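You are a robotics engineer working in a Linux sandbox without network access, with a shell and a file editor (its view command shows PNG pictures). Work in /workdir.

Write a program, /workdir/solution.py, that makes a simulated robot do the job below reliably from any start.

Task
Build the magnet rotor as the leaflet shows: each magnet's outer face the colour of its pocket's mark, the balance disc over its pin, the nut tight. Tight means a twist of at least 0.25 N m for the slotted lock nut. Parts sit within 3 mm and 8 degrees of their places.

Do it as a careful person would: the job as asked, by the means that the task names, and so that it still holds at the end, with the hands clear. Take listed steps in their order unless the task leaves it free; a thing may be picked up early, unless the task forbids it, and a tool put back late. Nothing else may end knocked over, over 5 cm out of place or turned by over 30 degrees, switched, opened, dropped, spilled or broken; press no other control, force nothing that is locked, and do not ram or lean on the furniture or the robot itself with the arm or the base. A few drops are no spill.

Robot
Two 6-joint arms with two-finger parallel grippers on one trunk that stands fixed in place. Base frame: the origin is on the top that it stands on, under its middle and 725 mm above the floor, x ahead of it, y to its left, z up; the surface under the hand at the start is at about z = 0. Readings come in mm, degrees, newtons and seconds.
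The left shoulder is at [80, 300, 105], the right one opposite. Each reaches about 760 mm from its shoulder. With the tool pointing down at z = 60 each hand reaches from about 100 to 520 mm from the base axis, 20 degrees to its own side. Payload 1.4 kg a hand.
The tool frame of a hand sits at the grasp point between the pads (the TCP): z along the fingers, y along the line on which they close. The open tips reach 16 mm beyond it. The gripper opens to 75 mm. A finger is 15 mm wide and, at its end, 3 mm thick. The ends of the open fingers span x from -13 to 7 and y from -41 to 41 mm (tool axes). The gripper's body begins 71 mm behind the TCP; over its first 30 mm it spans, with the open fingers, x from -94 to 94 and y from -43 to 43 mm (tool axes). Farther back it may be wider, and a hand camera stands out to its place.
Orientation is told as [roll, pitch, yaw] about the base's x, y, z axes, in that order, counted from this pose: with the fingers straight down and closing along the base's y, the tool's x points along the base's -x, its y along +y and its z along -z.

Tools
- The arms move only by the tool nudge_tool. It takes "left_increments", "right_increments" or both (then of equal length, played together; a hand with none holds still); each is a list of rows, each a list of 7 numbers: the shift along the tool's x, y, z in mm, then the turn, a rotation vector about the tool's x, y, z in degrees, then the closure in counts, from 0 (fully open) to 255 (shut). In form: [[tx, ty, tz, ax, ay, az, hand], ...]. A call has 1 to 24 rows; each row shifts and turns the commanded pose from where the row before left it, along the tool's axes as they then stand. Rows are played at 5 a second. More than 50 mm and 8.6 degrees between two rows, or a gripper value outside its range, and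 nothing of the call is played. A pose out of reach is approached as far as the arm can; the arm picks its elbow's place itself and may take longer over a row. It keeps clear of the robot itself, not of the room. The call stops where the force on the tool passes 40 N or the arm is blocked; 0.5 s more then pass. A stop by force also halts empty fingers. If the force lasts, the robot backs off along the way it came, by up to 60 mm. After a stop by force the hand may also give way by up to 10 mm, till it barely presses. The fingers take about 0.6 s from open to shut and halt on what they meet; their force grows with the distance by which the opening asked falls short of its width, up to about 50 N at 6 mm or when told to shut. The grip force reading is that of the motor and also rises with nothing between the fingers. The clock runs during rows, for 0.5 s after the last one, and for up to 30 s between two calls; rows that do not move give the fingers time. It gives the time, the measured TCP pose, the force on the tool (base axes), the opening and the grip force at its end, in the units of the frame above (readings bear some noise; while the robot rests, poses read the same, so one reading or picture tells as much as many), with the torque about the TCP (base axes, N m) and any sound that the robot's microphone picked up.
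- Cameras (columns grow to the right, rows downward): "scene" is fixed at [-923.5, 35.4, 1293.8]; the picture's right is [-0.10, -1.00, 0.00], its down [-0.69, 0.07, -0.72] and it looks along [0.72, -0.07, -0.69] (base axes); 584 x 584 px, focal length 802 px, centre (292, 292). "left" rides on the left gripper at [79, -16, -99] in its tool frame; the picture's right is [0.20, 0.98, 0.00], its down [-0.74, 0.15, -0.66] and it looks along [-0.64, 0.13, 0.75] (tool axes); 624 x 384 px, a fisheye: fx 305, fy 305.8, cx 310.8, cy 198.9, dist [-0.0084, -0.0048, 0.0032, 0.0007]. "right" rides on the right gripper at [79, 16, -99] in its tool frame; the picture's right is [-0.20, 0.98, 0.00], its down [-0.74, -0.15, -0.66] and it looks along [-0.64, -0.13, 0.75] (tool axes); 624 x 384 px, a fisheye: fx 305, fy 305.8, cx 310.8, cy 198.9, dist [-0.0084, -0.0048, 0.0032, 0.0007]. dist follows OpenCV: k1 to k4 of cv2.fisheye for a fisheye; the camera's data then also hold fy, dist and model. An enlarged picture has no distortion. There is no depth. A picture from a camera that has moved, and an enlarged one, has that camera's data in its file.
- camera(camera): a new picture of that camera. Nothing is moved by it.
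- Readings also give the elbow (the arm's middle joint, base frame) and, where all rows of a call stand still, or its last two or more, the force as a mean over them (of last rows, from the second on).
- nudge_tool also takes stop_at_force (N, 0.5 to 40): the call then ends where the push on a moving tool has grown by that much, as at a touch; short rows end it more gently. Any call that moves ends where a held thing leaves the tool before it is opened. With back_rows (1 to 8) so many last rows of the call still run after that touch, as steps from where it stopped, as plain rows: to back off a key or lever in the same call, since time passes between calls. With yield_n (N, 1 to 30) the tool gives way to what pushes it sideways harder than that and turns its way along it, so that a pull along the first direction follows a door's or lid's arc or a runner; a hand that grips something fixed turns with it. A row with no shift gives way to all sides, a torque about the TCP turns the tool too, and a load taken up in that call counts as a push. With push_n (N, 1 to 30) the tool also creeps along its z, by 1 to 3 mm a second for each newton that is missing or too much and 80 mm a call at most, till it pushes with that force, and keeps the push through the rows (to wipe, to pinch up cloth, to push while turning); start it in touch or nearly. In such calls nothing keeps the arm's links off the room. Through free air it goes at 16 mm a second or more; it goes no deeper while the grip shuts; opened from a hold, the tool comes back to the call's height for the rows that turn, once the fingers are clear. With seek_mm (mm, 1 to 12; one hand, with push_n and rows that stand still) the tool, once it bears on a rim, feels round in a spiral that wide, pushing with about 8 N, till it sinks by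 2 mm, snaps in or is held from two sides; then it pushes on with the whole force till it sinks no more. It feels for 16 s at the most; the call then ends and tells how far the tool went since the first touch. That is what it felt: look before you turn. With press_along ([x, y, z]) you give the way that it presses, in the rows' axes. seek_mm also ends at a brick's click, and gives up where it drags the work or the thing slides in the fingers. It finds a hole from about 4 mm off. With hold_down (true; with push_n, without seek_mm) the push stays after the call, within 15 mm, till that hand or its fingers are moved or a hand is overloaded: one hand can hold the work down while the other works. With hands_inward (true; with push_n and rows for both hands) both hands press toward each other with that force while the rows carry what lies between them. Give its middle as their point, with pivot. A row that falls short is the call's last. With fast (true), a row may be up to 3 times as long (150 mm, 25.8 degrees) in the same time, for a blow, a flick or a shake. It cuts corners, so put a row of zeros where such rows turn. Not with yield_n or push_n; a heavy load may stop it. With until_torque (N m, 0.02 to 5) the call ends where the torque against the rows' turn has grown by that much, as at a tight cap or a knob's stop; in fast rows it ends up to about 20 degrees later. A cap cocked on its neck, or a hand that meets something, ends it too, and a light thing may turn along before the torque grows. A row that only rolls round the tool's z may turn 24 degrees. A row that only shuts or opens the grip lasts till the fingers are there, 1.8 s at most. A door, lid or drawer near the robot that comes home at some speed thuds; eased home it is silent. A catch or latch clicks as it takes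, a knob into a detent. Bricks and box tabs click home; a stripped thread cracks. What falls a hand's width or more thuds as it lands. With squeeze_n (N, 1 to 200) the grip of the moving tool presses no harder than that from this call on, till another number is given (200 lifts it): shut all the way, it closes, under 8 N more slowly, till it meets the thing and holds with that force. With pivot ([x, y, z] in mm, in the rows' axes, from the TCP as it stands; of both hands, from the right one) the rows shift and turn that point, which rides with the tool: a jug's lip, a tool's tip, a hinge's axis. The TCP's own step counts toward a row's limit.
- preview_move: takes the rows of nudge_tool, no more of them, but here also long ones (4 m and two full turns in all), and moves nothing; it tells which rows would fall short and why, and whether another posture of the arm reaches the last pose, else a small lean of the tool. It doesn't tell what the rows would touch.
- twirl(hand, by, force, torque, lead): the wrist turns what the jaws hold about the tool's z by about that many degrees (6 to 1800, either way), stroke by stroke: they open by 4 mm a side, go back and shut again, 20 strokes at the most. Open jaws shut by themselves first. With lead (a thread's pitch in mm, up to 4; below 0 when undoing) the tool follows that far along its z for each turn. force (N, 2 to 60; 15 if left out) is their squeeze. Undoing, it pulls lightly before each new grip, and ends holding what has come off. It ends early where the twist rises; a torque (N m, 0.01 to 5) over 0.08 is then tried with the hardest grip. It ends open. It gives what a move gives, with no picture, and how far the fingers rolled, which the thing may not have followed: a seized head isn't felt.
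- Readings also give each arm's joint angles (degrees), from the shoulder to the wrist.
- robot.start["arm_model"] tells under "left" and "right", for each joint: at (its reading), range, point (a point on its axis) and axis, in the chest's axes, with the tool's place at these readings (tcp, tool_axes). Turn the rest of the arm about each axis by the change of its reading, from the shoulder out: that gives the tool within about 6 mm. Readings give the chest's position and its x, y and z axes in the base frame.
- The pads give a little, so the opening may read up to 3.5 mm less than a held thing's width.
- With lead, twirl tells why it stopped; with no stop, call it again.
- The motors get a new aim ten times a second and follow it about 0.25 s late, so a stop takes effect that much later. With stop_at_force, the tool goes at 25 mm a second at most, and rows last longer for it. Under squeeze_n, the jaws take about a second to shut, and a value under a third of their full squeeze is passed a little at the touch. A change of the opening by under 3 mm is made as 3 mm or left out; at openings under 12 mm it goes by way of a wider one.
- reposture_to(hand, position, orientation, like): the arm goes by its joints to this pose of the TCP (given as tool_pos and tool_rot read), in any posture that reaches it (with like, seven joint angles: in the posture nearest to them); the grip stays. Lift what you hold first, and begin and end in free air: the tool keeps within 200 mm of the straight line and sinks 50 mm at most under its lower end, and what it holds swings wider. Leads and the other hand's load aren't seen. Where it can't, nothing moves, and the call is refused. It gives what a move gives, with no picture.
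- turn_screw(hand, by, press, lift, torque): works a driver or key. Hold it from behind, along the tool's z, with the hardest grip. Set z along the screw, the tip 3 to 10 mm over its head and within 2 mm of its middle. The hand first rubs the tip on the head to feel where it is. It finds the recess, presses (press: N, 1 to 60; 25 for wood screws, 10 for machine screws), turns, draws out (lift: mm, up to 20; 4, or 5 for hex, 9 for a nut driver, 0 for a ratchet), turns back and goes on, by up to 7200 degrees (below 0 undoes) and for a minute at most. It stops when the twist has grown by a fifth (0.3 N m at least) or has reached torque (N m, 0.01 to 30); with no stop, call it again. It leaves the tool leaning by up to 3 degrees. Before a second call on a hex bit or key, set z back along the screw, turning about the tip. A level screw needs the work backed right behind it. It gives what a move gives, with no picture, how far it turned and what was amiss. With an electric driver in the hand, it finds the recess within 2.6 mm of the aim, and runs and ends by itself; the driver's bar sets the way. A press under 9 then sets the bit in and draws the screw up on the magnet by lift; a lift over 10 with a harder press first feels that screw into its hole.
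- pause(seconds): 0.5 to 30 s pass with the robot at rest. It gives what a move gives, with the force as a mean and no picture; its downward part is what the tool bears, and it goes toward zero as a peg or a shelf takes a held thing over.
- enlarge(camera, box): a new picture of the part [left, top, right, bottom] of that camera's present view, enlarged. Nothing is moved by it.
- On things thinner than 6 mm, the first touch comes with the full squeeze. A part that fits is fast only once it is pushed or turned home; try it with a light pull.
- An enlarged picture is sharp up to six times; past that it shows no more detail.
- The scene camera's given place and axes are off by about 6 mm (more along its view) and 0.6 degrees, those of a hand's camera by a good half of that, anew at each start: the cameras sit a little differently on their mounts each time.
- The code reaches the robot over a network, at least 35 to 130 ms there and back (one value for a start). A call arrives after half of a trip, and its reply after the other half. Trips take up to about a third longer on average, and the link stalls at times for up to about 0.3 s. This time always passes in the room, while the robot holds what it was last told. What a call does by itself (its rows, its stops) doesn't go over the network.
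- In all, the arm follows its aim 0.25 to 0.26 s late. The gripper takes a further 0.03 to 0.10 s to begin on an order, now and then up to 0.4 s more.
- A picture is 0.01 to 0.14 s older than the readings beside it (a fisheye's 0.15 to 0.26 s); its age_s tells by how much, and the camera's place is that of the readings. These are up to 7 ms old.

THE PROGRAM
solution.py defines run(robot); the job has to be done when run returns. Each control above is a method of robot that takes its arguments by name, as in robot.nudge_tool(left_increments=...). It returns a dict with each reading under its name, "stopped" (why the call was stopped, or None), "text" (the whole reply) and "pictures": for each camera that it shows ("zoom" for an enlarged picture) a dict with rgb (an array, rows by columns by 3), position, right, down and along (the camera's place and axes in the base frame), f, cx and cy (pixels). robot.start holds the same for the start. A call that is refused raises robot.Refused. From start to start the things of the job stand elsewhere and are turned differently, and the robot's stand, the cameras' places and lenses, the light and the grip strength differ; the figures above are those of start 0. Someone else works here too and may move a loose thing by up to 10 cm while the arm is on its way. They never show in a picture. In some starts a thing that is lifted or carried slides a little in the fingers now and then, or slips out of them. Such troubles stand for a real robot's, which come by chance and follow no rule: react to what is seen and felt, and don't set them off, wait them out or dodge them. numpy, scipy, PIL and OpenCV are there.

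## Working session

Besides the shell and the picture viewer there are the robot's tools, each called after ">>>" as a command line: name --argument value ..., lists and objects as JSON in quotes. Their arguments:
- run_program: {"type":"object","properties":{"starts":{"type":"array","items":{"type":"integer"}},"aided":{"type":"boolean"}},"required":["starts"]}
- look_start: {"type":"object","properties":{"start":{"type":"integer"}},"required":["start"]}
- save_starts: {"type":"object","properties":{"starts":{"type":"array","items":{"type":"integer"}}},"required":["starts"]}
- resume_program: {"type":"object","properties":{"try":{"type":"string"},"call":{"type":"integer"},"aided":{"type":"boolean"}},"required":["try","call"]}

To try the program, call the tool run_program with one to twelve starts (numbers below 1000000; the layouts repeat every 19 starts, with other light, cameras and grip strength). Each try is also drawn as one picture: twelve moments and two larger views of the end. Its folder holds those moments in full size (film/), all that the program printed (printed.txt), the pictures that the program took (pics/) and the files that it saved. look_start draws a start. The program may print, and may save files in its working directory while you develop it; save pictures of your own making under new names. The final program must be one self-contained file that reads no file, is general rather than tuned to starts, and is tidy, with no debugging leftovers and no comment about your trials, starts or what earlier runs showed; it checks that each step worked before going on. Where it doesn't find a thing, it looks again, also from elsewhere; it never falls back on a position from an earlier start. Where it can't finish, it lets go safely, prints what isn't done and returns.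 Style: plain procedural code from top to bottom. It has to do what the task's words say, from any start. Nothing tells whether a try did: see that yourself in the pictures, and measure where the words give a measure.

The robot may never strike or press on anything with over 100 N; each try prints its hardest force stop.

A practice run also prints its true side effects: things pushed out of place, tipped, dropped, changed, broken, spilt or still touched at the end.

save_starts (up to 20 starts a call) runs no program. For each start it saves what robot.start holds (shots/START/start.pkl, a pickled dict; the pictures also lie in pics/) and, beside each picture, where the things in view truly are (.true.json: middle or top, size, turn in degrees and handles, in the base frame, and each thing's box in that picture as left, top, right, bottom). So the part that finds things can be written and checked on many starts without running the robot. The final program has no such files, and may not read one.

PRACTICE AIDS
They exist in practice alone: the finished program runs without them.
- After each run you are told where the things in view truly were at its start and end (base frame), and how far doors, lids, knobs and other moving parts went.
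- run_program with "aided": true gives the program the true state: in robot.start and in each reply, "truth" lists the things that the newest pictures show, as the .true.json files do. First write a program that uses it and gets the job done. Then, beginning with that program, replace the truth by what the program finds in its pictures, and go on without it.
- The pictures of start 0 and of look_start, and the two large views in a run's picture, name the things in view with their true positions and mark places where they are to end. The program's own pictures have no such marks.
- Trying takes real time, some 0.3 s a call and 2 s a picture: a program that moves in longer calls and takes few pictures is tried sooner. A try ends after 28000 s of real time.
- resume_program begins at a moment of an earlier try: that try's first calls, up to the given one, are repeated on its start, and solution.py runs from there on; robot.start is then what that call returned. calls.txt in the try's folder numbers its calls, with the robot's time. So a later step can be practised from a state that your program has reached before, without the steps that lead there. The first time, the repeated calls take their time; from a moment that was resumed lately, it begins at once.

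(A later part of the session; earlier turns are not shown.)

```bash
cd /workdir && cat parts/p6*.py
```

```text
# ---------------------------------------------------------------- planning grips

GRIP_POINT = (MAGNET[2] - 7) * UP
LYING = [turn(1, 90), turn(1, -90), turn(0, 90), turn(0, -90)]


def grasp_of(kind, yaw, lean):
    """A way to grip a thing from above: the tool's pose in the thing's frame, the grip's width and the opening before it."""
    R = leaning(yaw, lean)
    if kind is BAR:
        pose, width = frame(GRIP_POINT, R) @ frame((1, 0, -8)), MAGNET[0 if yaw % 180 else 1]
    else:
        floor, width = (PLATE_TOP, 42.0) if kind is DISC else (0.0, 38.0)
        pose = frame((0, 0, 0), R) @ frame((-0.75, 0, -10))
        pose = raised(pose, floor + 2 - carry(pose, TIP_CORNERS)[:, 2].min())
    return Record(pose=pose, width=width, opening=width + 14, lean=lean)


def shallow_grasp(point, R):
    """A way to grip a fallen magnet at a point, with the fingertips stopping short of the side that it lies on."""
    pose, down = frame(point, R) @ frame((1, 0, -8)), np.sign(R[:, 2]) * (abs(R[:, 2]) > 0.6)
    beyond = (down * (carry(pose, TIP_CORNERS) - BAR.middle)).max(0) + 0.8 - MAGNET / 2
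    width = round(abs(R[:, 1]) @ MAGNET)
    return Record(pose=shifted(pose, -down * beyond.clip(0)), width=width, opening=width + 14)


def grasps_of(thing):
    """A magnet that is out of its slot may also be taken by its end or its middle from any side."""
    if thing.kind is not BAR:
        return [grasp_of(thing.kind, yaw, lean) for yaw in range(0, 360, 10) for lean in range(-20, 51, 5)]
    grasps = [grasp_of(BAR, yaw, lean) for yaw in range(0, 360, 90) for lean in range(-40, 51, 5)]
    if thing.holder is None:
        grasps += [shallow_grasp(GRIP_POINT, leaning(yaw, side * lean))
                   for yaw in range(0, 360, 90) for side in (-1, 1) for lean in (40, 45, 50, 60, 75, 90, 105, 120)]
        grasps += [shallow_grasp(BAR.middle, R @ leaning(yaw, lean))
                   for R in (np.eye(3), turn(2, 90), turn(0, 90)) for yaw in (0, 180) for lean in range(0, 360, 15)]
    return grasps


def hooks_of(thing):
    """Ways to set the shut fingertips into the bore of the disc or the nut, or on top of a magnet.

    Each is then pressed on: a magnet follows by friction, and leaning fingers would ride up over a rim.
    """
    R, hooks = thing.pose[:3, :3], []
    if thing.kind is BAR:
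        tip = BAR.middle + R[2] * (MAGNET / 2 / (abs(R[2]) + 1e-9)).min()
    else:
        tip = (thing.kind.hull[:, 2].max() - 7) * UP
    for yaw, lean, roll in itertools.product(range(0, 360, 15), range(0, 51, 5), range(0, 360, 45)):
        pose = frame(tip, R.T @ leaning(yaw, lean) @ turn(2, roll)) @ frame((-0.75, 0, -16))
        hooks.append(Record(pose=pose, opening=0.0, press=7 if thing.kind is BAR else lean / 4))
    return hooks


def ease(cell, grasps, T, rise, spare=None):
    """For each arm and each grasp, how easily a thing is gripped at T and lifted; zero if it can't be."""
    poses, openings = T @ np.array([grasp.pose for grasp in grasps]), np.array([grasp.opening for grasp in grasps])
    tilts = np.degrees(np.arccos(np.clip(-poses[:, 2, 2], -1, 1)))
    room = np.zeros((2, len(grasps)))
    for (side, arm), opening in itertools.product(enumerate(cell.arms), set(openings)):
        tried = (openings == opening) & (tilts < 56)
        room[side, tried] = comfort(cell, arm, poses[tried], opening, rise, spare)
    return np.where(room > 1, room.clip(max=15) + 16 - 0.3 * tilts, 0)


def frames_of(thing):
    """A lying magnet may be taken by either end."""
    return either_way(thing.pose) if thing.kind is BAR and thing.pose[2, 2] < 0.7 else [thing.pose]


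def ease_on_bench(cell, grasps, thing, T):
    """The same on the bench, where a grip counts for less if it has been tried in vain or gives no view of the thing."""
    score, poses = ease(cell, grasps, T, HOVER, thing), T @ np.array([grasp.pose for grasp in grasps])
    for side, arm in enumerate(cell.arms):
        eyes = (raised(poses, HOVER) @ arm.mount)[:, :3, 3]
        doubts = 1.5 * ~in_sight(eyes, carry(T, thing.kind.middle), [] if thing.holder else screens(cell, thing), 3)
        for old in arm.tried:
            doubts += norm((poses - old) * [1, 1, 1, 0.02], axis=(1, 2)) < 0.7
        score[side] = score[side].clip(max=32 / (1 + 2.5 * doubts))
    return score


def ease_of_taking(cell, grasps, thing):
    return np.max([ease_on_bench(cell, grasps, thing, T) for T in frames_of(thing)], axis=0)


def ease_of_giving(cell, grasps, thing, place):
    """The same for a place on the core, where the hand's camera must also have a fair view of the work."""
    rise = (30 if thing.kind is BAR else SHAFT_TOP + 20) - place[2, 3]
    score, mouth = ease(cell, grasps, cell.core.pose @ place, rise, thing), raised(place, -place[2, 3])
    for side, arm in enumerate(cell.arms):
        eyes = (mouth @ np.array([grasp.pose for grasp in grasps]) @ arm.mount)[:, :3, 3]
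        slant = np.degrees(np.arctan2(norm(eyes[:, :2] - mouth[:2, 3], axis=1), eyes[:, 2]))
        score[side, (slant > 72) | (slant < 36) & (thing.kind is DISC)] = 0
        if thing.kind is BAR:
            hidden = ~in_sight(eyes, mouth[:3, 3], [drum(11, 0, SHAFT_TOP, 8)], 6)
            score[side] = np.where(hidden | (slant > 62), np.minimum(score[side], 8 + score[side] / 30), score[side])
    return score


def best_of(cell, scores):
    """The place of the best score; after setbacks chance has a say, so that another way gets tried."""
    scores = np.where(scores > 0, scores + cell.chance.uniform(0, 3 * cell.setbacks, scores.shape), 0)
    return np.unravel_index(scores.argmax(), scores.shape)


def elbow_room(cell, thing, spots):
    """How far each spot on the bench is from the robot and from all that is known but this thing."""
    blocks = [[*row[:6], -50, 900] for arm in cell.arms for row in obstacles(cell, arm, thing) if row[6] < 0]
    return gaps(spots + 400 * UP, blocks)


def bare_spots(cell, thing, near, margin):
    """Spots on the bench with room for a thing and a margin round it, nearest first."""
    need = thing.kind.radius + margin
    spots = BENCH[::9, ::9][cell.room[::9, ::9] > need]
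    spots = spots[(elbow_room(cell, thing, spots) > need) & (spots[:, 0] > 120)]
    return sorted(spots, key=lambda spot: apart(spot, near))[:60]


def stages(cell, thing):
    """Poses on the bare bench in which a thing can be set down, those on its way to the core first."""
    sides = [np.eye(3)] + [max(LYING, key=lambda R: R[2] @ thing.pose[2, :3])] * (thing.kind is BAR)
    spots = bare_spots(cell, thing, (thing.pose + cell.core.pose) / 2, 25)
    spots = spots[:6] + spots[6 + cell.setbacks % 4::4]
    return [resting(thing.kind, spot, turn(2, yaw) @ R) for spot in spots for R in sides for yaw in range(0, 360, 45)]


def choose_stage(cell, thing, grasps, take, give):
    """The arm's side, the grasp and the pose on the bench by which a thing gets to the core in few and easy grips.

    It is reckoned backwards from the grips that can give it to the core. None if there is no way.
    """
    poses = stages(cell, thing) if take.any() else []
    if not poses:
        return None
    there, scores = np.array([ease(cell, grasps, T, HOVER, thing) for T in poses]), []
    bonus = np.minimum(take, there) / 20 + np.linspace(2, 0, len(poses))[:, None, None]
    for worth in (1, 0.6, 0.4):
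        onward = np.minimum(there, np.minimum(there, give).max((1, 2), keepdims=True))
        scores.append(worth * (np.minimum(take, onward) + bonus) * (np.minimum(take, onward) > 0))
        give = onward.max(0)
    _, number, side, index = best_of(cell, np.array(scores))
    say('stage', poses[number][:3, 3], poses[number][2, :3], np.max(scores, axis=(1, 2, 3)))
    return (side, grasps[index], poses[number]) if np.any(scores) else None


def best_stroke(cell, thing, low, high):
    """The arm, the grasp and the range of its yaw for turning a thing on the shaft, between two heights."""
    yaws, strokes, scores = np.arange(0, 720, 5), [], []
    for arm, lean in itertools.product(cell.arms, range(0, 41, 5)):
        grasp = grasp_of(thing.kind, 0, lean)
        poses = cell.core.pose @ frame(low * UP, turn(2, yaws)) @ grasp.pose
        fit = comfort(cell, arm, poses, grasp.opening, high - low, thing) > 6
        for first, beyond in np.flatnonzero(np.diff(np.r_[0, fit, 0])).reshape(-1, 2):
            strokes.append(Record(arm=arm, grasp=grasp, low=yaws[first], high=yaws[beyond - 1]))
            scores.append((min(yaws[beyond - 1] - yaws[first], 200) - lean) / 5)
    if max(scores, default=0) < 5:
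        raise Trouble(f"no arm can turn the {thing.kind.name}")
    return strokes[best_of(cell, np.array(scores))[0]]


# ---------------------------------------------------------------- handling

def sight(cell, arm, thing):
    """The pose of a thing on the bench as seen from where the arm is; if it isn't there, it counts as missing."""
    base = thing.holder or thing
    T = measure(cell, arm, base)
    T = measure(cell, arm, base, 35) if T is None else T
    if T is None:
        mislay(cell, base, base.pose)
        raise Trouble(f"the {base.kind.name} is not where it was")
    T = read_details(cell, base, T)
    if thing not in cell.things:
        raise Trouble("the magnet is not in its slot")
    return T if base is thing else T @ thing.slot


def sight_core(cell, arm):
    core = measure(cell, arm, cell.core)
    core = measure(cell, arm, cell.core, 30) if core is None else core
    if core is None:
        raise Trouble("the core is out of sight")
    return core


def sight_on_shaft(cell, arm, thing):
    """The core's pose, with the slot of a thing on its shaft measured anew."""
    core = sight_core(cell, arm)
    if not measure_on_shaft(cell, thing, core):
        mislay(cell, thing, thing.pose)
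        raise Trouble(f"the {thing.kind.name} does not show on the shaft")
    return core


def shut_on(cell, arm, goal, grasp, name):
    """Go to a pose and shut the fingers there on a thing. Returns by how much the pose was missed."""
    glide(cell, arm, goal, rest=1)
    settle(cell, arm, goal, 1.2)
    off = step_between(goal, tool(arm))
    if norm(off[:3]) < 4:
        set_opening(cell, arm, 0)
    say('grip', off, 'width', arm.width)
    if not -3.5 < arm.width - grasp.width < 1.5:
        set_opening(cell, arm, grasp.opening)
        raise Trouble(f"the fingers did not close on the {name}")
    return off


def grip(cell, arm, thing, grasp, T):
    """Come down on a thing at T and take hold of it."""
    float_to(cell, arm, raised(T @ grasp.pose, 22))
    off = shut_on(cell, arm, T @ grasp.pose, grasp, thing.kind.name)
    arm.load, arm.load_seen, arm.grasp, arm.bare_sag = thing, False, grasp, arm.sag.copy()
    arm.hold = arm.gripped = frame(-off[:3] * [0.5, 0, 0.7]) @ inv(grasp.pose)
    thing.holder, thing.sighting, thing.handled = None, None, True


def approach(cell, arm, thing, grasp):
    """Bring the hand over a thing, ready for this grasp. Returns the thing's pose as seen from there."""
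    planned = thing.pose
    arm.tried.append(planned @ grasp.pose)
    travel(cell, arm, joints_for(arm, raised(planned @ grasp.pose, HOVER)), grasp.opening)
    T = sight(cell, arm, thing)
    if apart(T, planned) > 20 or norm(step_between(planned, T)[3:]) > 12:
        raise Trouble(f"the {thing.kind.name} lies otherwise than thought")
    return T


def pick(cell, side, thing, grasp):
    """Pick a thing up from the bench or from its holder, and lift it. Returns the arm."""
    arm = cell.arms[side]
    thing.pose = max(frames_of(thing), key=lambda T: ease_on_bench(cell, [grasp], thing, T)[side, 0])
    say('pick', thing.kind.name, arm.name, thing.pose[:3, 3], 'tilt', angle_between(thing.pose[:3, :3] @ grasp.pose[:3, 2], -UP), 'lean', vars(grasp).get('lean'), grasp.pose[:3, 2:].T, 'width', grasp.width)
    T = approach(cell, arm, thing, grasp)
    grip(cell, arm, thing, grasp, T)
    float_to(cell, arm, raised(T @ grasp.pose, HOVER), 8)
    return arm


def rake(cell, thing):
    """Slide a thing that no grip gets away from where it lies to a better place."""
    hooks, grasps, middle = hooks_of(thing), grasps_of(thing), carry(thing.pose, thing.kind.middle)
    for spot in bare_spots(cell, thing, middle, 12) if thing.holder is None else []:
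        way = np.linspace(np.zeros(3), (spot - middle) * [1, 1, 0], 13)
        poses, room = [shifted(thing.pose, step) for step in way], elbow_room(cell, thing, middle + way)
        if room.min() >= min(room[0], thing.kind.radius) and ease(cell, grasps, poses[-1], HOVER, thing).max() > 18:
            scores = np.min([ease_on_bench(cell, hooks, thing, T) for T in poses[::4]], axis=0)
            if scores.max() > 0:
                break
    else:
        mislay(cell, thing.holder or thing, (thing.holder or thing).pose)
        raise Trouble(f"no arm can handle the {thing.kind.name} where it is")
    side, index = best_of(cell, scores)
    arm, hook = cell.arms[side], hooks[index]
    say('rake', arm.name, middle, way[-1], scores.max(), thing.pose[:3, :3] @ hook.pose[:3, 2], _true(thing.kind.name, middle))
    park(cell, arm)
    hooked = approach(cell, arm, thing, hook) @ hook.pose
    thing.pose, thing.sighting, thing.handled = poses[-1], None, True
    float_to(cell, arm, raised(hooked, 20))
    glide(cell, arm, raised(hooked, -hook.press), 5, rest=1)
    say('hooked', tool(arm)[:3, 3] - hooked[:3, 3])
    swing(cell, arm, [joints_for(arm, shifted(hooked, step - hook.press * UP)) for step in way], 8, rest=1)
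    say('dragged', tool(arm)[:3, 3] - hooked[:3, 3] - way[-1])
    float_to(cell, arm, raised(shifted(hooked, way[-1]), HOVER))
    sight(cell, arm, thing)
    say('raked', carry(thing.pose, thing.kind.middle) - middle, _true(thing.kind.name, middle + way[-1]))


def load_offset(arm, T):
    return step_between(T, tool(arm) @ arm.hold)


def on_shaft(cell, T):
    return apart(T, cell.core.pose) < 9 and T[2, 3] < CORE_TOP + SHAFT_TOP - 2


def let_go(cell, arm, rise):
    """Take the pressure off, open the fingers and draw the hand up."""
    glide(cell, arm, tool(arm))
    thing, arm.load, arm.sag = arm.load, None, arm.bare_sag
    thing.pose = tool(arm) @ arm.hold
    if on_shaft(cell, thing.pose):
        thing.holder, thing.slot = cell.core, inv(cell.core.pose) @ thing.pose
    set_opening(cell, arm, arm.grasp.width + 9)
    glide(cell, arm, raised(tool(arm), rise), rest=2)


def put_down(cell, arm, T):
    """Set the load on the bench."""
    thing = arm.load
    travel(cell, arm, joints_for(arm, raised(T @ inv(arm.hold), 35)))
    measure_load(cell, arm, close_up(cell, arm, carry(tool(arm) @ arm.hold, thing.kind.hull), 14))
    float_to(cell, arm, raised(T @ inv(arm.hold), 14), 8)
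    glide(cell, arm, raised(T @ inv(arm.hold), -8), 2.5, rest=1)
    say('put down', load_offset(arm, T), _seen(arm, T))
    let_go(cell, arm, HOVER)
    thing.pose = shifted(T, (thing.pose - T)[:3, 3] * [1, 1, 0])


def fetch(cell, thing, places, costs=0):
    """Get a thing into a hand that can take it to one of these places on the core. Returns the arm and the place.

    Where no single grip will do, the thing is set down on the bench and gripped anew.
    """
    for _ in range(6):
        grasps = grasps_of(thing)
        take = ease_of_taking(cell, grasps, thing)
        take *= thing.kind is BAR or take.max() > 9
        give = np.array([ease_of_giving(cell, grasps, thing, place) for place in places])
        direct = np.minimum(take, give)
        say('fetch', take.max(), give.max(), direct.max())
        if direct.max() > 7:
            number, side, index = best_of(cell, np.where(direct > 7, direct + 20 - np.reshape(costs, (-1, 1, 1)), 0))
            return pick(cell, side, thing, grasps[index]), places[number]
        plan = choose_stage(cell, thing, grasps, take, (give * (give > 7)).max(0))
        if plan is None:
            rake(cell, thing)
        else:
            side, grasp, stage = plan
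            put_down(cell, pick(cell, side, thing, grasp), stage)
    raise Trouble(f"no grip takes the {thing.kind.name} to the core")


def line_up(cell, arm, place, tolerance):
    """Bring the load by sight to a place in the core's frame. Returns the core's pose as last seen."""
    for _ in range(4):
        core = sight_core(cell, arm)
        off, goal = load_offset(arm, core @ place), core @ place @ inv(arm.hold)
        say('line up', off, step_between(arm.gripped, arm.hold), _seen(arm, place))
        if not within_reach(cell, arm, goal) or arm.load.kind is BAR and not arm.load_seen:
            raise Trouble(f"the {arm.load.kind.name} sits badly in the fingers")
        if norm(off[:2]) < tolerance and abs(off[2]) < 2.5 and norm(off[3:]) < 2:
            break
        if norm(off[:3]) > 3:
            float_to(cell, arm, goal, 6)
        settle(cell, arm, goal, 0.7 * tolerance, arm.hold[:3, 3])
    return core


def give_way(arm, q, force):
    """Degrees by which the soft joints yield to a force on the load."""
    T = links(arm, q + 0.01 * np.vstack([np.zeros(6), np.eye(6)]))[2] @ arm.hold
    levers = (T[1:, :3, 3] - T[0, :3, 3]) / np.radians(0.01) / 1000
    return np.degrees(levers @ force / STIFFNESS)


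def skid_of(arm):
    """How far the load would skid along a rim for each millimetre that the hand is pressed down on it."""
    q = joints(arm, arm.reading)
    way = ((links(arm, q + give_way(arm, q, UP))[2] - links(arm, q)[2]) @ arm.hold)[:3, 3]
    return way / way[2] * [1, 1, 0]


def feel_round(cell, arm, T):
    """Press the load lightly on a rim and lead it in a spiral round the tool pose T."""
    spiral = np.tile(ring(1, 0, 8), (3, 1)) * np.linspace(2.7, 8, 24)[:, None]
    q = joints_for(arm, np.array([T, *(shifted(T, step) for step in spiral), T]))
    swing(cell, arm, q + give_way(arm, q[0], -2.5 * UP), 30)


def enter(cell, arm, mouth, above, tolerance):
    """Take the load to a mouth, given in the core's frame, and lower it in; where it lands on the rim, feel round."""
    travel(cell, arm, joints_for(arm, cell.core.pose @ raised(mouth, above) @ inv(arm.hold)))
    for attempt in range(6):
        aim = -1.4 * skid_of(arm) @ (cell.core.pose @ mouth)[:3, :3] + cell.chance.normal(0, 0.3 * attempt, 3) * [1, 1, 0]
        goal = line_up(cell, arm, mouth @ frame(aim + 3.5 * UP), tolerance) @ mouth
        glide(cell, arm, goal @ frame(aim - 7 * UP) @ inv(arm.hold), 3.5, rest=1)
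        say('enter', attempt, aim, load_offset(arm, goal))
        if load_offset(arm, goal)[2] > -3.5:
            feel_round(cell, arm, goal @ inv(arm.hold))
            say('  felt', load_offset(arm, goal))
        if load_offset(arm, goal)[2] < -2:
            glide(cell, arm, goal @ frame(-12 * UP) @ inv(arm.hold), 3.5, rest=1)
        core = sight_core(cell, arm)
        off = load_offset(arm, core @ mouth)
        say('  seen', off, _seen(arm, mouth))
        if off[2] < -6 and norm(off[:2]) < 4:
            return core
        glide(cell, arm, raised(tool(arm), 4 - off[2]), 4, rest=1)
    raise Trouble(f"the {arm.load.kind.name} does not go in")


def hand_yaw(stroke, axis):
    middle = (stroke.low + stroke.high) / 2
    return middle + wrap(heading((inv(axis) @ tool(stroke.arm))[:3, 1]) - 90 - middle)


def stroke_pose(stroke, axis, yaw, height=0.0):
    return axis @ flat(height * UP, yaw) @ stroke.grasp.pose


def sweep(cell, stroke, axis, yaw, lead=0.0, pace=8.0):
    """Take the hand round the shaft from where it is to this yaw, sinking by the lead for each turn."""
    start = hand_yaw(stroke, axis)
    corners = [joints_for(stroke.arm, stroke_pose(stroke, axis, angle, lead * (angle - stroke.high) / 360))
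               for angle in np.linspace(start, yaw, 2 + int(abs(yaw - start) / 7))[1:]]
    swing(cell, stroke.arm, corners, 30.0, pace, rest=2)


def free_hands(cell):
    """Draw back from whatever is near, and set down what is held."""
    for arm in cell.arms:
        if arm.load is not None and on_shaft(cell, tool(arm) @ arm.hold):
            let_go(cell, arm, 0)
        rises = [rise for rise in (15, 30, 45, 60) if slack(arm, raised(tool(arm), rise)) > 0]
        if rises and tool(arm)[2, 3] < CORE_TOP + SHAFT_TOP + 30:
            glide(cell, arm, raised(tool(arm), max(rises)), rest=1)
        if arm.load is not None:
            thing = arm.load
            thing.pose = tool(arm) @ arm.hold
            take = np.array([[20.0 * (other is arm)] for other in cell.arms])
            plan = choose_stage(cell, thing, [Record(pose=inv(arm.hold), opening=arm.grasp.opening)], take, take)
            if plan is None:
                raise Trouble(f"there is no place to set the {thing.kind.name} down")
            put_down(cell, arm, plan[2])
            mislay(cell, thing, thing.pose)
```

```bash
cd /workdir && cat parts/p7*.py; cat dev.py
```

```text
# ---------------------------------------------------------------- the job

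def set_up(robot):
    missing = [new_thing(kind) for kind in (CORE, HOLDER, HOLDER, DISC, NUT)]
    cell = Record(robot=robot, arms=[], things=[], scenery=[], sightings=[], missing=missing, core=missing[0],
                  filled=set(), room=None, pin=None, chance=np.random.default_rng(0), setbacks=0)
    for name, side in (("left", 1), ("right", -1)):
        cell.arms.append(Record(name=name, foot=np.array([60.0, 300.0 * side, 0.0]), errors=np.zeros(9), warmth=0.0,
                                sag=np.array([0, 0.2, -0.2, 0.05, 0, 0]), lag=np.zeros(6), opening=OPEN, load=None,
                                parked=PARKED, tried=[]))
    listen(cell, robot.start)
    for arm in cell.arms:
        picture = robot.start["pictures"][arm.name]
        left, _, right = np.linalg.svd(np.column_stack([picture[axis] for axis in ("right", "down", "along")]))
        arm.mount = inv(arm.reading) @ frame(picture["position"], left @ right)
        arm.lens = view_of(picture, np.eye(4))
        arm.command = arm.reading
    return cell


def draw_in(cell, arm):
    """From the starting pose first back towards the arm's own foot, then up into the parked pose."""
    T = tool(arm)
    inward = (arm.foot - T[:3, 3]) * [1, 1, 0]
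    glide(cell, arm, shifted(T, 80 * inward / norm(inward) + 25 * UP), 25)
    swing(cell, arm, [TUCKED, PARKED], rest=2)


def look_round(cell):
    """Calibrate the cameras, look over the bench, and have each arm park as far outwards as is clear."""
    for arm in cell.arms:
        for q in [PARKED, *lookouts(cell, arm, (10, 40))]:
            travel(cell, arm, q, OPEN)
            if calibrate_camera(cell, arm):
                break
        else:
            raise Trouble(f"the {arm.name} camera does not make out its fingers")
    survey(cell)
    for arm in cell.arms:
        q = PARKED + np.outer(np.sign(arm.foot[1]) * np.arange(0, 41, 5), np.eye(6)[0])
        arm.parked = q[(clearance(cell, arm, q + arm.errors[:6], OPEN).clip(max=25) + np.arange(len(q)) / 10).argmax()]


def find_pin(cell):
    """Look at the core from several sides for the direction of its pin, which is that of a red pocket."""
    search(cell)
    details = {angle: [] for angle in range(0, 360, 90)}
    for count, (arm, q) in enumerate(stations(cell, cell.core, 115 + 15 * cell.setbacks)):
        travel(cell, arm, q, OPEN)
        core = measure(cell, arm, cell.core, 25)
        for angle in details if core is not None else ():
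            detail = pin_detail(cell.core.view, core @ flat((0, 0, 0), angle))
            details[angle] += [] if detail is None else [detail]
        means = {angle: np.mean(values or [0]) for angle, values in details.items()}
        say('pin', {angle: np.round(100 * np.array(values)) for angle, values in details.items()})
        second, best = sorted(means.values())[2:]
        if count >= 2 and best > max(0.07 / (1 + cell.setbacks), 2 * second):
            cell.pin = max(means, key=means.get)
            return
    raise Trouble("the pin does not show")


def choose_magnet(cell, wanted):
    """Share the magnets out among the empty pockets. Returns the easiest pair with one of the wanted pockets."""
    magnets, empty = all_of(cell, BAR), sorted(set(range(8)) - cell.filled)
    grasps = max((grasps_of(magnet) for magnet in magnets), key=len)
    take = np.array([ease_of_taking(cell, grasps, magnet) for magnet in magnets])
    give = np.array([ease_of_giving(cell, grasps, magnets[0], pocket(index, -RELEASE_DEPTH)) for index in empty])
    score = np.minimum(take[:, None], give).max((2, 3))
    loose = np.array([magnet.holder is None for magnet in magnets]) & take.any((1, 2))
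    urgency = 25 * (score > 0) + 30 / (1 + cell.setbacks) * loose[:, None]
    score += 20 * (score > 7) + urgency * np.isin(empty, wanted)
    score += cell.chance.uniform(0, 3 * cell.setbacks, score.shape)
    pairs = [pair for pair in zip(*linear_sum_assignment(score, maximize=True)) if empty[pair[1]] in wanted]
    say('pairs', [(int(r), empty[c], int(score[r, c])) for r, c in zip(*linear_sum_assignment(score, maximize=True))])
    row, column = max(pairs, key=lambda pair: score[pair])
    return magnets[row], empty[column]


def inspect_pocket(cell, arm, index):
    """Look whether a pocket is full: from where the arm is, or else from the pocket's own side."""
    core = measure(cell, arm, cell.core)
    if core is not None and read_pockets(cell, core)[index] is not None:
        return
    mouth = cell.core.pose @ pocket(index)
    for q in sorted(viewpoints(cell, arm, cell.core), key=lambda q: apart(true_pose(arm, q) @ arm.mount, mouth)):
        travel(cell, arm, q, OPEN)
        core = measure(cell, arm, cell.core, 25)
        if core is not None and read_pockets(cell, core)[index] is not None:
            return


def fit_magnet(cell, pockets, count):
    """Fill one more of these pockets, unless so many of them are full already."""
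    search(cell)
    if len(cell.filled & set(pockets)) >= count:
        return
    magnet, index = choose_magnet(cell, pockets)
    arm, place = fetch(cell, magnet, [pocket(index, -RELEASE_DEPTH)])
    core = enter(cell, arm, pocket(index), 30, 0.7)
    glide(cell, arm, core @ place @ inv(arm.hold), 4, rest=1)
    say('deep', index, load_offset(arm, core @ place))
    if load_offset(arm, core @ place)[2] > 7:
        raise Trouble("the magnet sticks in its pocket")
    let_go(cell, arm, 30)
    mislay(cell, magnet, magnet.pose)
    inspect_pocket(cell, arm, index)
    say('released', _true('magnet', magnet.pose[:3, 3]))
    search(cell)
    if index not in cell.filled:
        raise Trouble("the magnet is not in its pocket")


def lower_disc(cell, arm, place):
    """Lower the disc along the shaft, let it go, and look how it sits; over the pin, feel round for the hole."""
    disc = arm.load
    if abs(wrap(heading(place[:3, 0]) - cell.pin)) < 1:
        core = line_up(cell, arm, raised(place, PIN_TOP + 4), 1.3)
        for yaw in (0, 3, -3, 6, -6):
            glide(cell, arm, core @ place @ flat(-5 * UP, yaw) @ inv(arm.hold), 3, rest=1)
            say('lower', yaw, load_offset(arm, core @ place), _seen(arm, place))
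            if load_offset(arm, core @ place)[2] < 4:
                break
    else:
        glide(cell, arm, cell.core.pose @ raised(place, PIN_TOP - 5) @ inv(arm.hold), 3, rest=1)
    let_go(cell, arm, 35)
    sight_on_shaft(cell, arm, disc)


def find_hole(cell, disc):
    """Look at the disc on the shaft from one side after another until its hole shows."""
    for arm, q in stations(cell, cell.core, 115 + 15 * cell.setbacks):
        travel(cell, arm, q, OPEN)
        sight_on_shaft(cell, arm, disc)
        if disc.hole_shows:
            return


def turn_disc(cell, disc):
    """Lift the disc off the pin that it rests on, and turn its hole towards the pin."""
    if not disc.hole_shows:
        find_hole(cell, disc)
    stroke = best_stroke(cell, disc, 0, PIN_TOP + 35)
    arm, span = stroke.arm, stroke.high - stroke.low
    amount = np.clip(wrap(cell.pin - heading(disc.slot[:3, 0])), -span, span)
    first = (stroke.low + stroke.high - amount) / 2
    travel(cell, arm, joints_for(arm, stroke_pose(stroke, cell.core.pose, first, PIN_TOP + 35)), stroke.grasp.opening)
    core = sight_on_shaft(cell, arm, disc)
    yaw = heading(disc.slot[:3, 0])
    amount = np.clip(wrap(cell.pin - yaw), stroke.low - first - 5, stroke.high - first + 5)
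    say('turn disc', yaw, cell.pin, amount, stroke.low, stroke.high, first)
    if disc.slot[2, 3] < 2.5:
        return
    grip(cell, arm, disc, grasp_of(DISC, first - yaw, stroke.grasp.lean), core @ disc.slot)
    float_to(cell, arm, stroke_pose(stroke, core, first, PIN_TOP + 4), 4)
    sweep(cell, stroke, raised(core, PIN_TOP + 4), first + amount)
    lower_disc(cell, arm, flat((0, 0, 0), yaw + amount))


def fit_disc(cell):
    search(cell)
    disc = all_of(cell, DISC)[0]
    if disc.holder is None:
        offsets = np.arange(-180, 180, 30)
        places = [flat((0, 0, 0), cell.pin + offset) for offset in offsets]
        arm, place = fetch(cell, disc, places, 9 * (offsets != 0) + abs(offsets) / 30)
        enter(cell, arm, raised(place, SHAFT_TOP), 20, 1.3)
        lower_disc(cell, arm, place)
    for _ in range(5):
        if disc.slot[2, 3] < 2.5:
            return
        turn_disc(cell, disc)
    raise Trouble("the disc does not go over its pin")


def start_nut(cell, nut):
    """Put the nut on the shaft and lower it until the thread takes it."""
    places = [flat(HUB_TOP * UP, yaw) for yaw in range(0, 360, 30)]
    arm, place = fetch(cell, nut, places)
    core = enter(cell, arm, raised(place, SHAFT_TOP - HUB_TOP), 20, 1.3)
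    glide(cell, arm, core @ raised(place, NUT_CATCH - HUB_TOP - 3) @ inv(arm.hold), 3, rest=1)
    say('nut down', load_offset(arm, core), _seen(arm, place))
    let_go(cell, arm, 25)


def turn_nut(cell, stroke, nut):
    """Give the nut one stroke, in short pulls once it is nearly down. Tells whether it withstood a firm one."""
    arm, span = stroke.arm, stroke.high - stroke.low
    axis = raised(sight_on_shaft(cell, arm, nut), nut.slot[2, 3] + 1.5)
    shut_on(cell, arm, stroke_pose(stroke, axis, stroke.high), stroke.grasp, NUT.name)
    down, slack_twist = nut.slot[2, 3] < HUB_TOP + 1.5, arm.moment[2]
    for yaw in np.linspace(stroke.high, stroke.low, 2 + down * int(span / 30))[1:]:
        sweep(cell, stroke, axis, yaw, PITCH + 1, 4.0 if down else 8.0)
        firm = down and arm.moment[2] - slack_twist > FIRM_TWIST
        say('swept', stroke.high - hand_yaw(stroke, axis), slack_twist, arm.moment * 10, _true(NUT.name))
        if firm:
            break
    set_opening(cell, arm, stroke.grasp.opening)
    sweep(cell, stroke, axis, stroke.high)
    return firm


def fit_nut(cell):
    """Run the nut down stroke by stroke until it has withstood a firm pull twice in a row."""
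    search(cell)
    nut = all_of(cell, NUT)[0]
    if nut.holder is None:
        start_nut(cell, nut)
    stroke = best_stroke(cell, nut, HUB_TOP, NUT_CATCH + 25)
    say('stroke', stroke.arm.name, stroke.grasp.lean, stroke.low, stroke.high)
    above = stroke_pose(stroke, cell.core.pose, stroke.high, NUT_CATCH + 25)
    travel(cell, stroke.arm, joints_for(stroke.arm, above), stroke.grasp.opening)
    firm_pulls = 0
    for _ in range(4 + int(2000 / (stroke.high - stroke.low))):
        firm_pulls = firm_pulls + 1 if turn_nut(cell, stroke, nut) else 0
        if firm_pulls == 2:
            return
    raise Trouble("the nut does not come tight")


def persist(cell, step, *details):
    """Carry out a step; after a setback clear the hands and try again. Tells whether it got done."""
    for arm in cell.arms:
        arm.tried = []
    for cell.setbacks in range(10):
        try:
            if cell.setbacks:
                free_hands(cell)
            step(cell, *details)
            _save(cell)
            return True
        except (Trouble, cell.robot.Refused) as trouble:
            print(f"Setback: {trouble}.")
            say('SETBACK', trouble)
    return False


def stand_clear(cell):
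    free_hands(cell)
    for arm in cell.arms:
        park(cell, arm)


def run(robot):
    cell = set_up(robot)
    for arm in cell.arms:
        draw_in(cell, arm)
    steps = [("looking over the bench", look_round), ("finding the pin", find_pin)]
    for colour, pockets in (("red", (0, 2, 4, 6)), ("blue", (1, 3, 5, 7))):
        steps += [(f"{colour}-out magnet {count}", fit_magnet, pockets, count) for count in (1, 2, 3, 4)]
    steps += [("the balance disc", fit_disc), ("the lock nut", fit_nut)]
    while steps and persist(cell, *steps[0][1:]):
        steps.pop(0)
    undone = [step[0] for step in steps] + ["drawing the hands back"] * (not persist(cell, stand_clear))
    print("Not done: " + ", ".join(undone) + "." if undone else "The rotor is built.")


# ================================================================ DEV
import pickle as _pk, time as _time
np.set_printoptions(precision=1, suppress=True, linewidth=200)
_D = Record(n=0, log=[], t=0, truth={}, lines=[], calls=0, fits=[], moves=[])
def say(*a):
    _D.lines.append(f'[{_D.calls} {_D.t:.0f}] ' + ' '.join(f'{x:.2f}' if isinstance(x, (float, np.floating)) else str(x) for x in a))
class _Robot:
    def __init__(s, r): s.r = r; s.start = r.start; s.Refused = r.Refused; s._t(r.start)
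    def _t(s, rep):
        if 'truth' in rep: _D.truth = rep['truth']
    def __getattr__(s, name):
        def call(**kw):
            rep = getattr(s.r, name)(**kw); _D.calls += 1; s._t(rep)
            _D.t = rep.get('time', _D.t)
            _D.log.append((_D.calls, name, kw, {k: v for k, v in rep.items() if k not in ('pictures', 'truth')}))
            known = ('time', 'left_', 'right_', 'chest', 'left joints', 'right joints')
            odd = [l for l in rep['text'].split('\n') if not l.startswith(known)]
            if name not in ('enlarge', 'camera') and (odd or rep['stopped']): say('!!', name, rep['stopped'], odd)
            return rep
        return call
_NAMES = {'lock nut': 'slotted lock nut', 'magnet': 'rotor magnet'}
def _true(name, near=None):
    T = [t for t in _D.truth if t['name'] == _NAMES.get(name, name)]
    if near is not None: T = sorted(T, key=lambda t: norm(np.array(t['centre']) - near))[:1]
    return [(t['centre'], t['yaw'], t['tilt'], t.get('foot_top_z')) for t in T]
def _seen(arm, place): return _true(arm.load.kind.name, (tool(arm) @ arm.hold)[:3, 3])
_fit = fit_edges
def fit_edges(view, model, guess, spread, *a, **k):
    T, q = _fit(view, model, guess, spread, *a, **k)
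    im = np.ascontiguousarray(np.uint8(view.rgb[:, :, ::-1].clip(0, 255))); E = placed(visible_edges(view, model, T), T)
    if len(E) > 2:
        sc = scale_at(view, T[:3, 3]); seen, across, found = find_edges(view, E, .8 * sc); uv = project(view, E[:, :3])
        for p, g in zip(uv, found & (norm(seen - uv, axis=1) < max(.5 * sc, 1))):
            cv2.circle(im, (int(round(p[0])), int(round(p[1]))), 1, (0, 255, 0) if g else (255, 0, 255), -1)
    _D.n += 1
    cv2.putText(im, f'{_D.n} c{_D.calls} q{q:.2f}', (5, 22), 0, .7, (0, 255, 255), 2)
    cv2.imwrite(f'fit{_D.n:03d}.jpg', im)
    say('fit', _D.n, f'q {q:.2f}', 'n', len(E), step_between(guess, T))
    _D.fits.append(dict(n=_D.n, call=_D.calls, pose=view.pose, f=view.f, centre=view.centre, bodies=view.bodies, warmth=getattr(view, 'warmth', 0), guess=guess, T=T, q=q))
    return T, q
_play = play
def play(cell, arm, path, rest=0, **o):
    q0, r0 = joints(arm, arm.command), joints(arm, arm.reading)
    ok = _play(cell, arm, path, rest, **o)
    _D.moves.append((_D.calls, arm.name, q0, r0, np.reshape(path, (-1, 6)), joints(arm, arm.command), joints(arm, arm.reading), rest, arm.load and arm.load.kind.name))
    return ok
_KINDS = dict(CORE=CORE, HOLDER=HOLDER, BAR=BAR, DISC=DISC, NUT=NUT, LEAFLET=LEAFLET, WALL=WALL)
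def _save(cell):
    def pack(o, memo):
        if isinstance(o, _Robot): return ('@', 'robot')
        if isinstance(o, Record):
            for k, v in _KINDS.items():
                if o is v: return ('@', k)
            if hasattr(o, 'features'): return None
            if id(o) not in memo:
                memo[id(o)] = d = {'@': 1}; d.update({k: pack(v, memo) for k, v in vars(o).items()})
            return memo[id(o)]
        if isinstance(o, list): return [pack(v, memo) for v in o]
        return o
    _pk.dump(pack(cell, {}), open(f'cell{_D.calls}.pkl', 'wb'))
def _load(blob, robot):
    def un(o, memo):
        if isinstance(o, tuple) and len(o) == 2 and isinstance(o[0], str) and o[0] == '@': return robot if o[1] == 'robot' else _KINDS[o[1]]
        if isinstance(o, dict) and '@' in o:
            if id(o) not in memo:
                memo[id(o)] = r = Record(); vars(r).update({k: un(v, memo) for k, v in o.items() if k != '@'})
            return memo[id(o)]
        if isinstance(o, list): return [un(v, memo) for v in o]
        return o
    d = _pk.loads(blob); cell = un(d, {})
    for arm in cell.arms: vars(arm).setdefault('tried', []); vars(arm).setdefault('parked', PARKED + [40 * np.sign(arm.foot[1]), 0, 0, 0, 0, 0])
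    for arm in cell.arms: arm.lens = view_of(robot.r.camera(camera=arm.name)['pictures'][arm.name], np.eye(4))
    return cell
_run = run
_Robot.Refused = None
def run(robot):
    try: _run(_Robot(robot))
    finally:
        open('dev.txt', 'w').write('\n'.join(_D.lines) + '\n'); _pk.dump((_D.log, _D.fits, _D.moves), open('dev.pkl', 'wb'))
```

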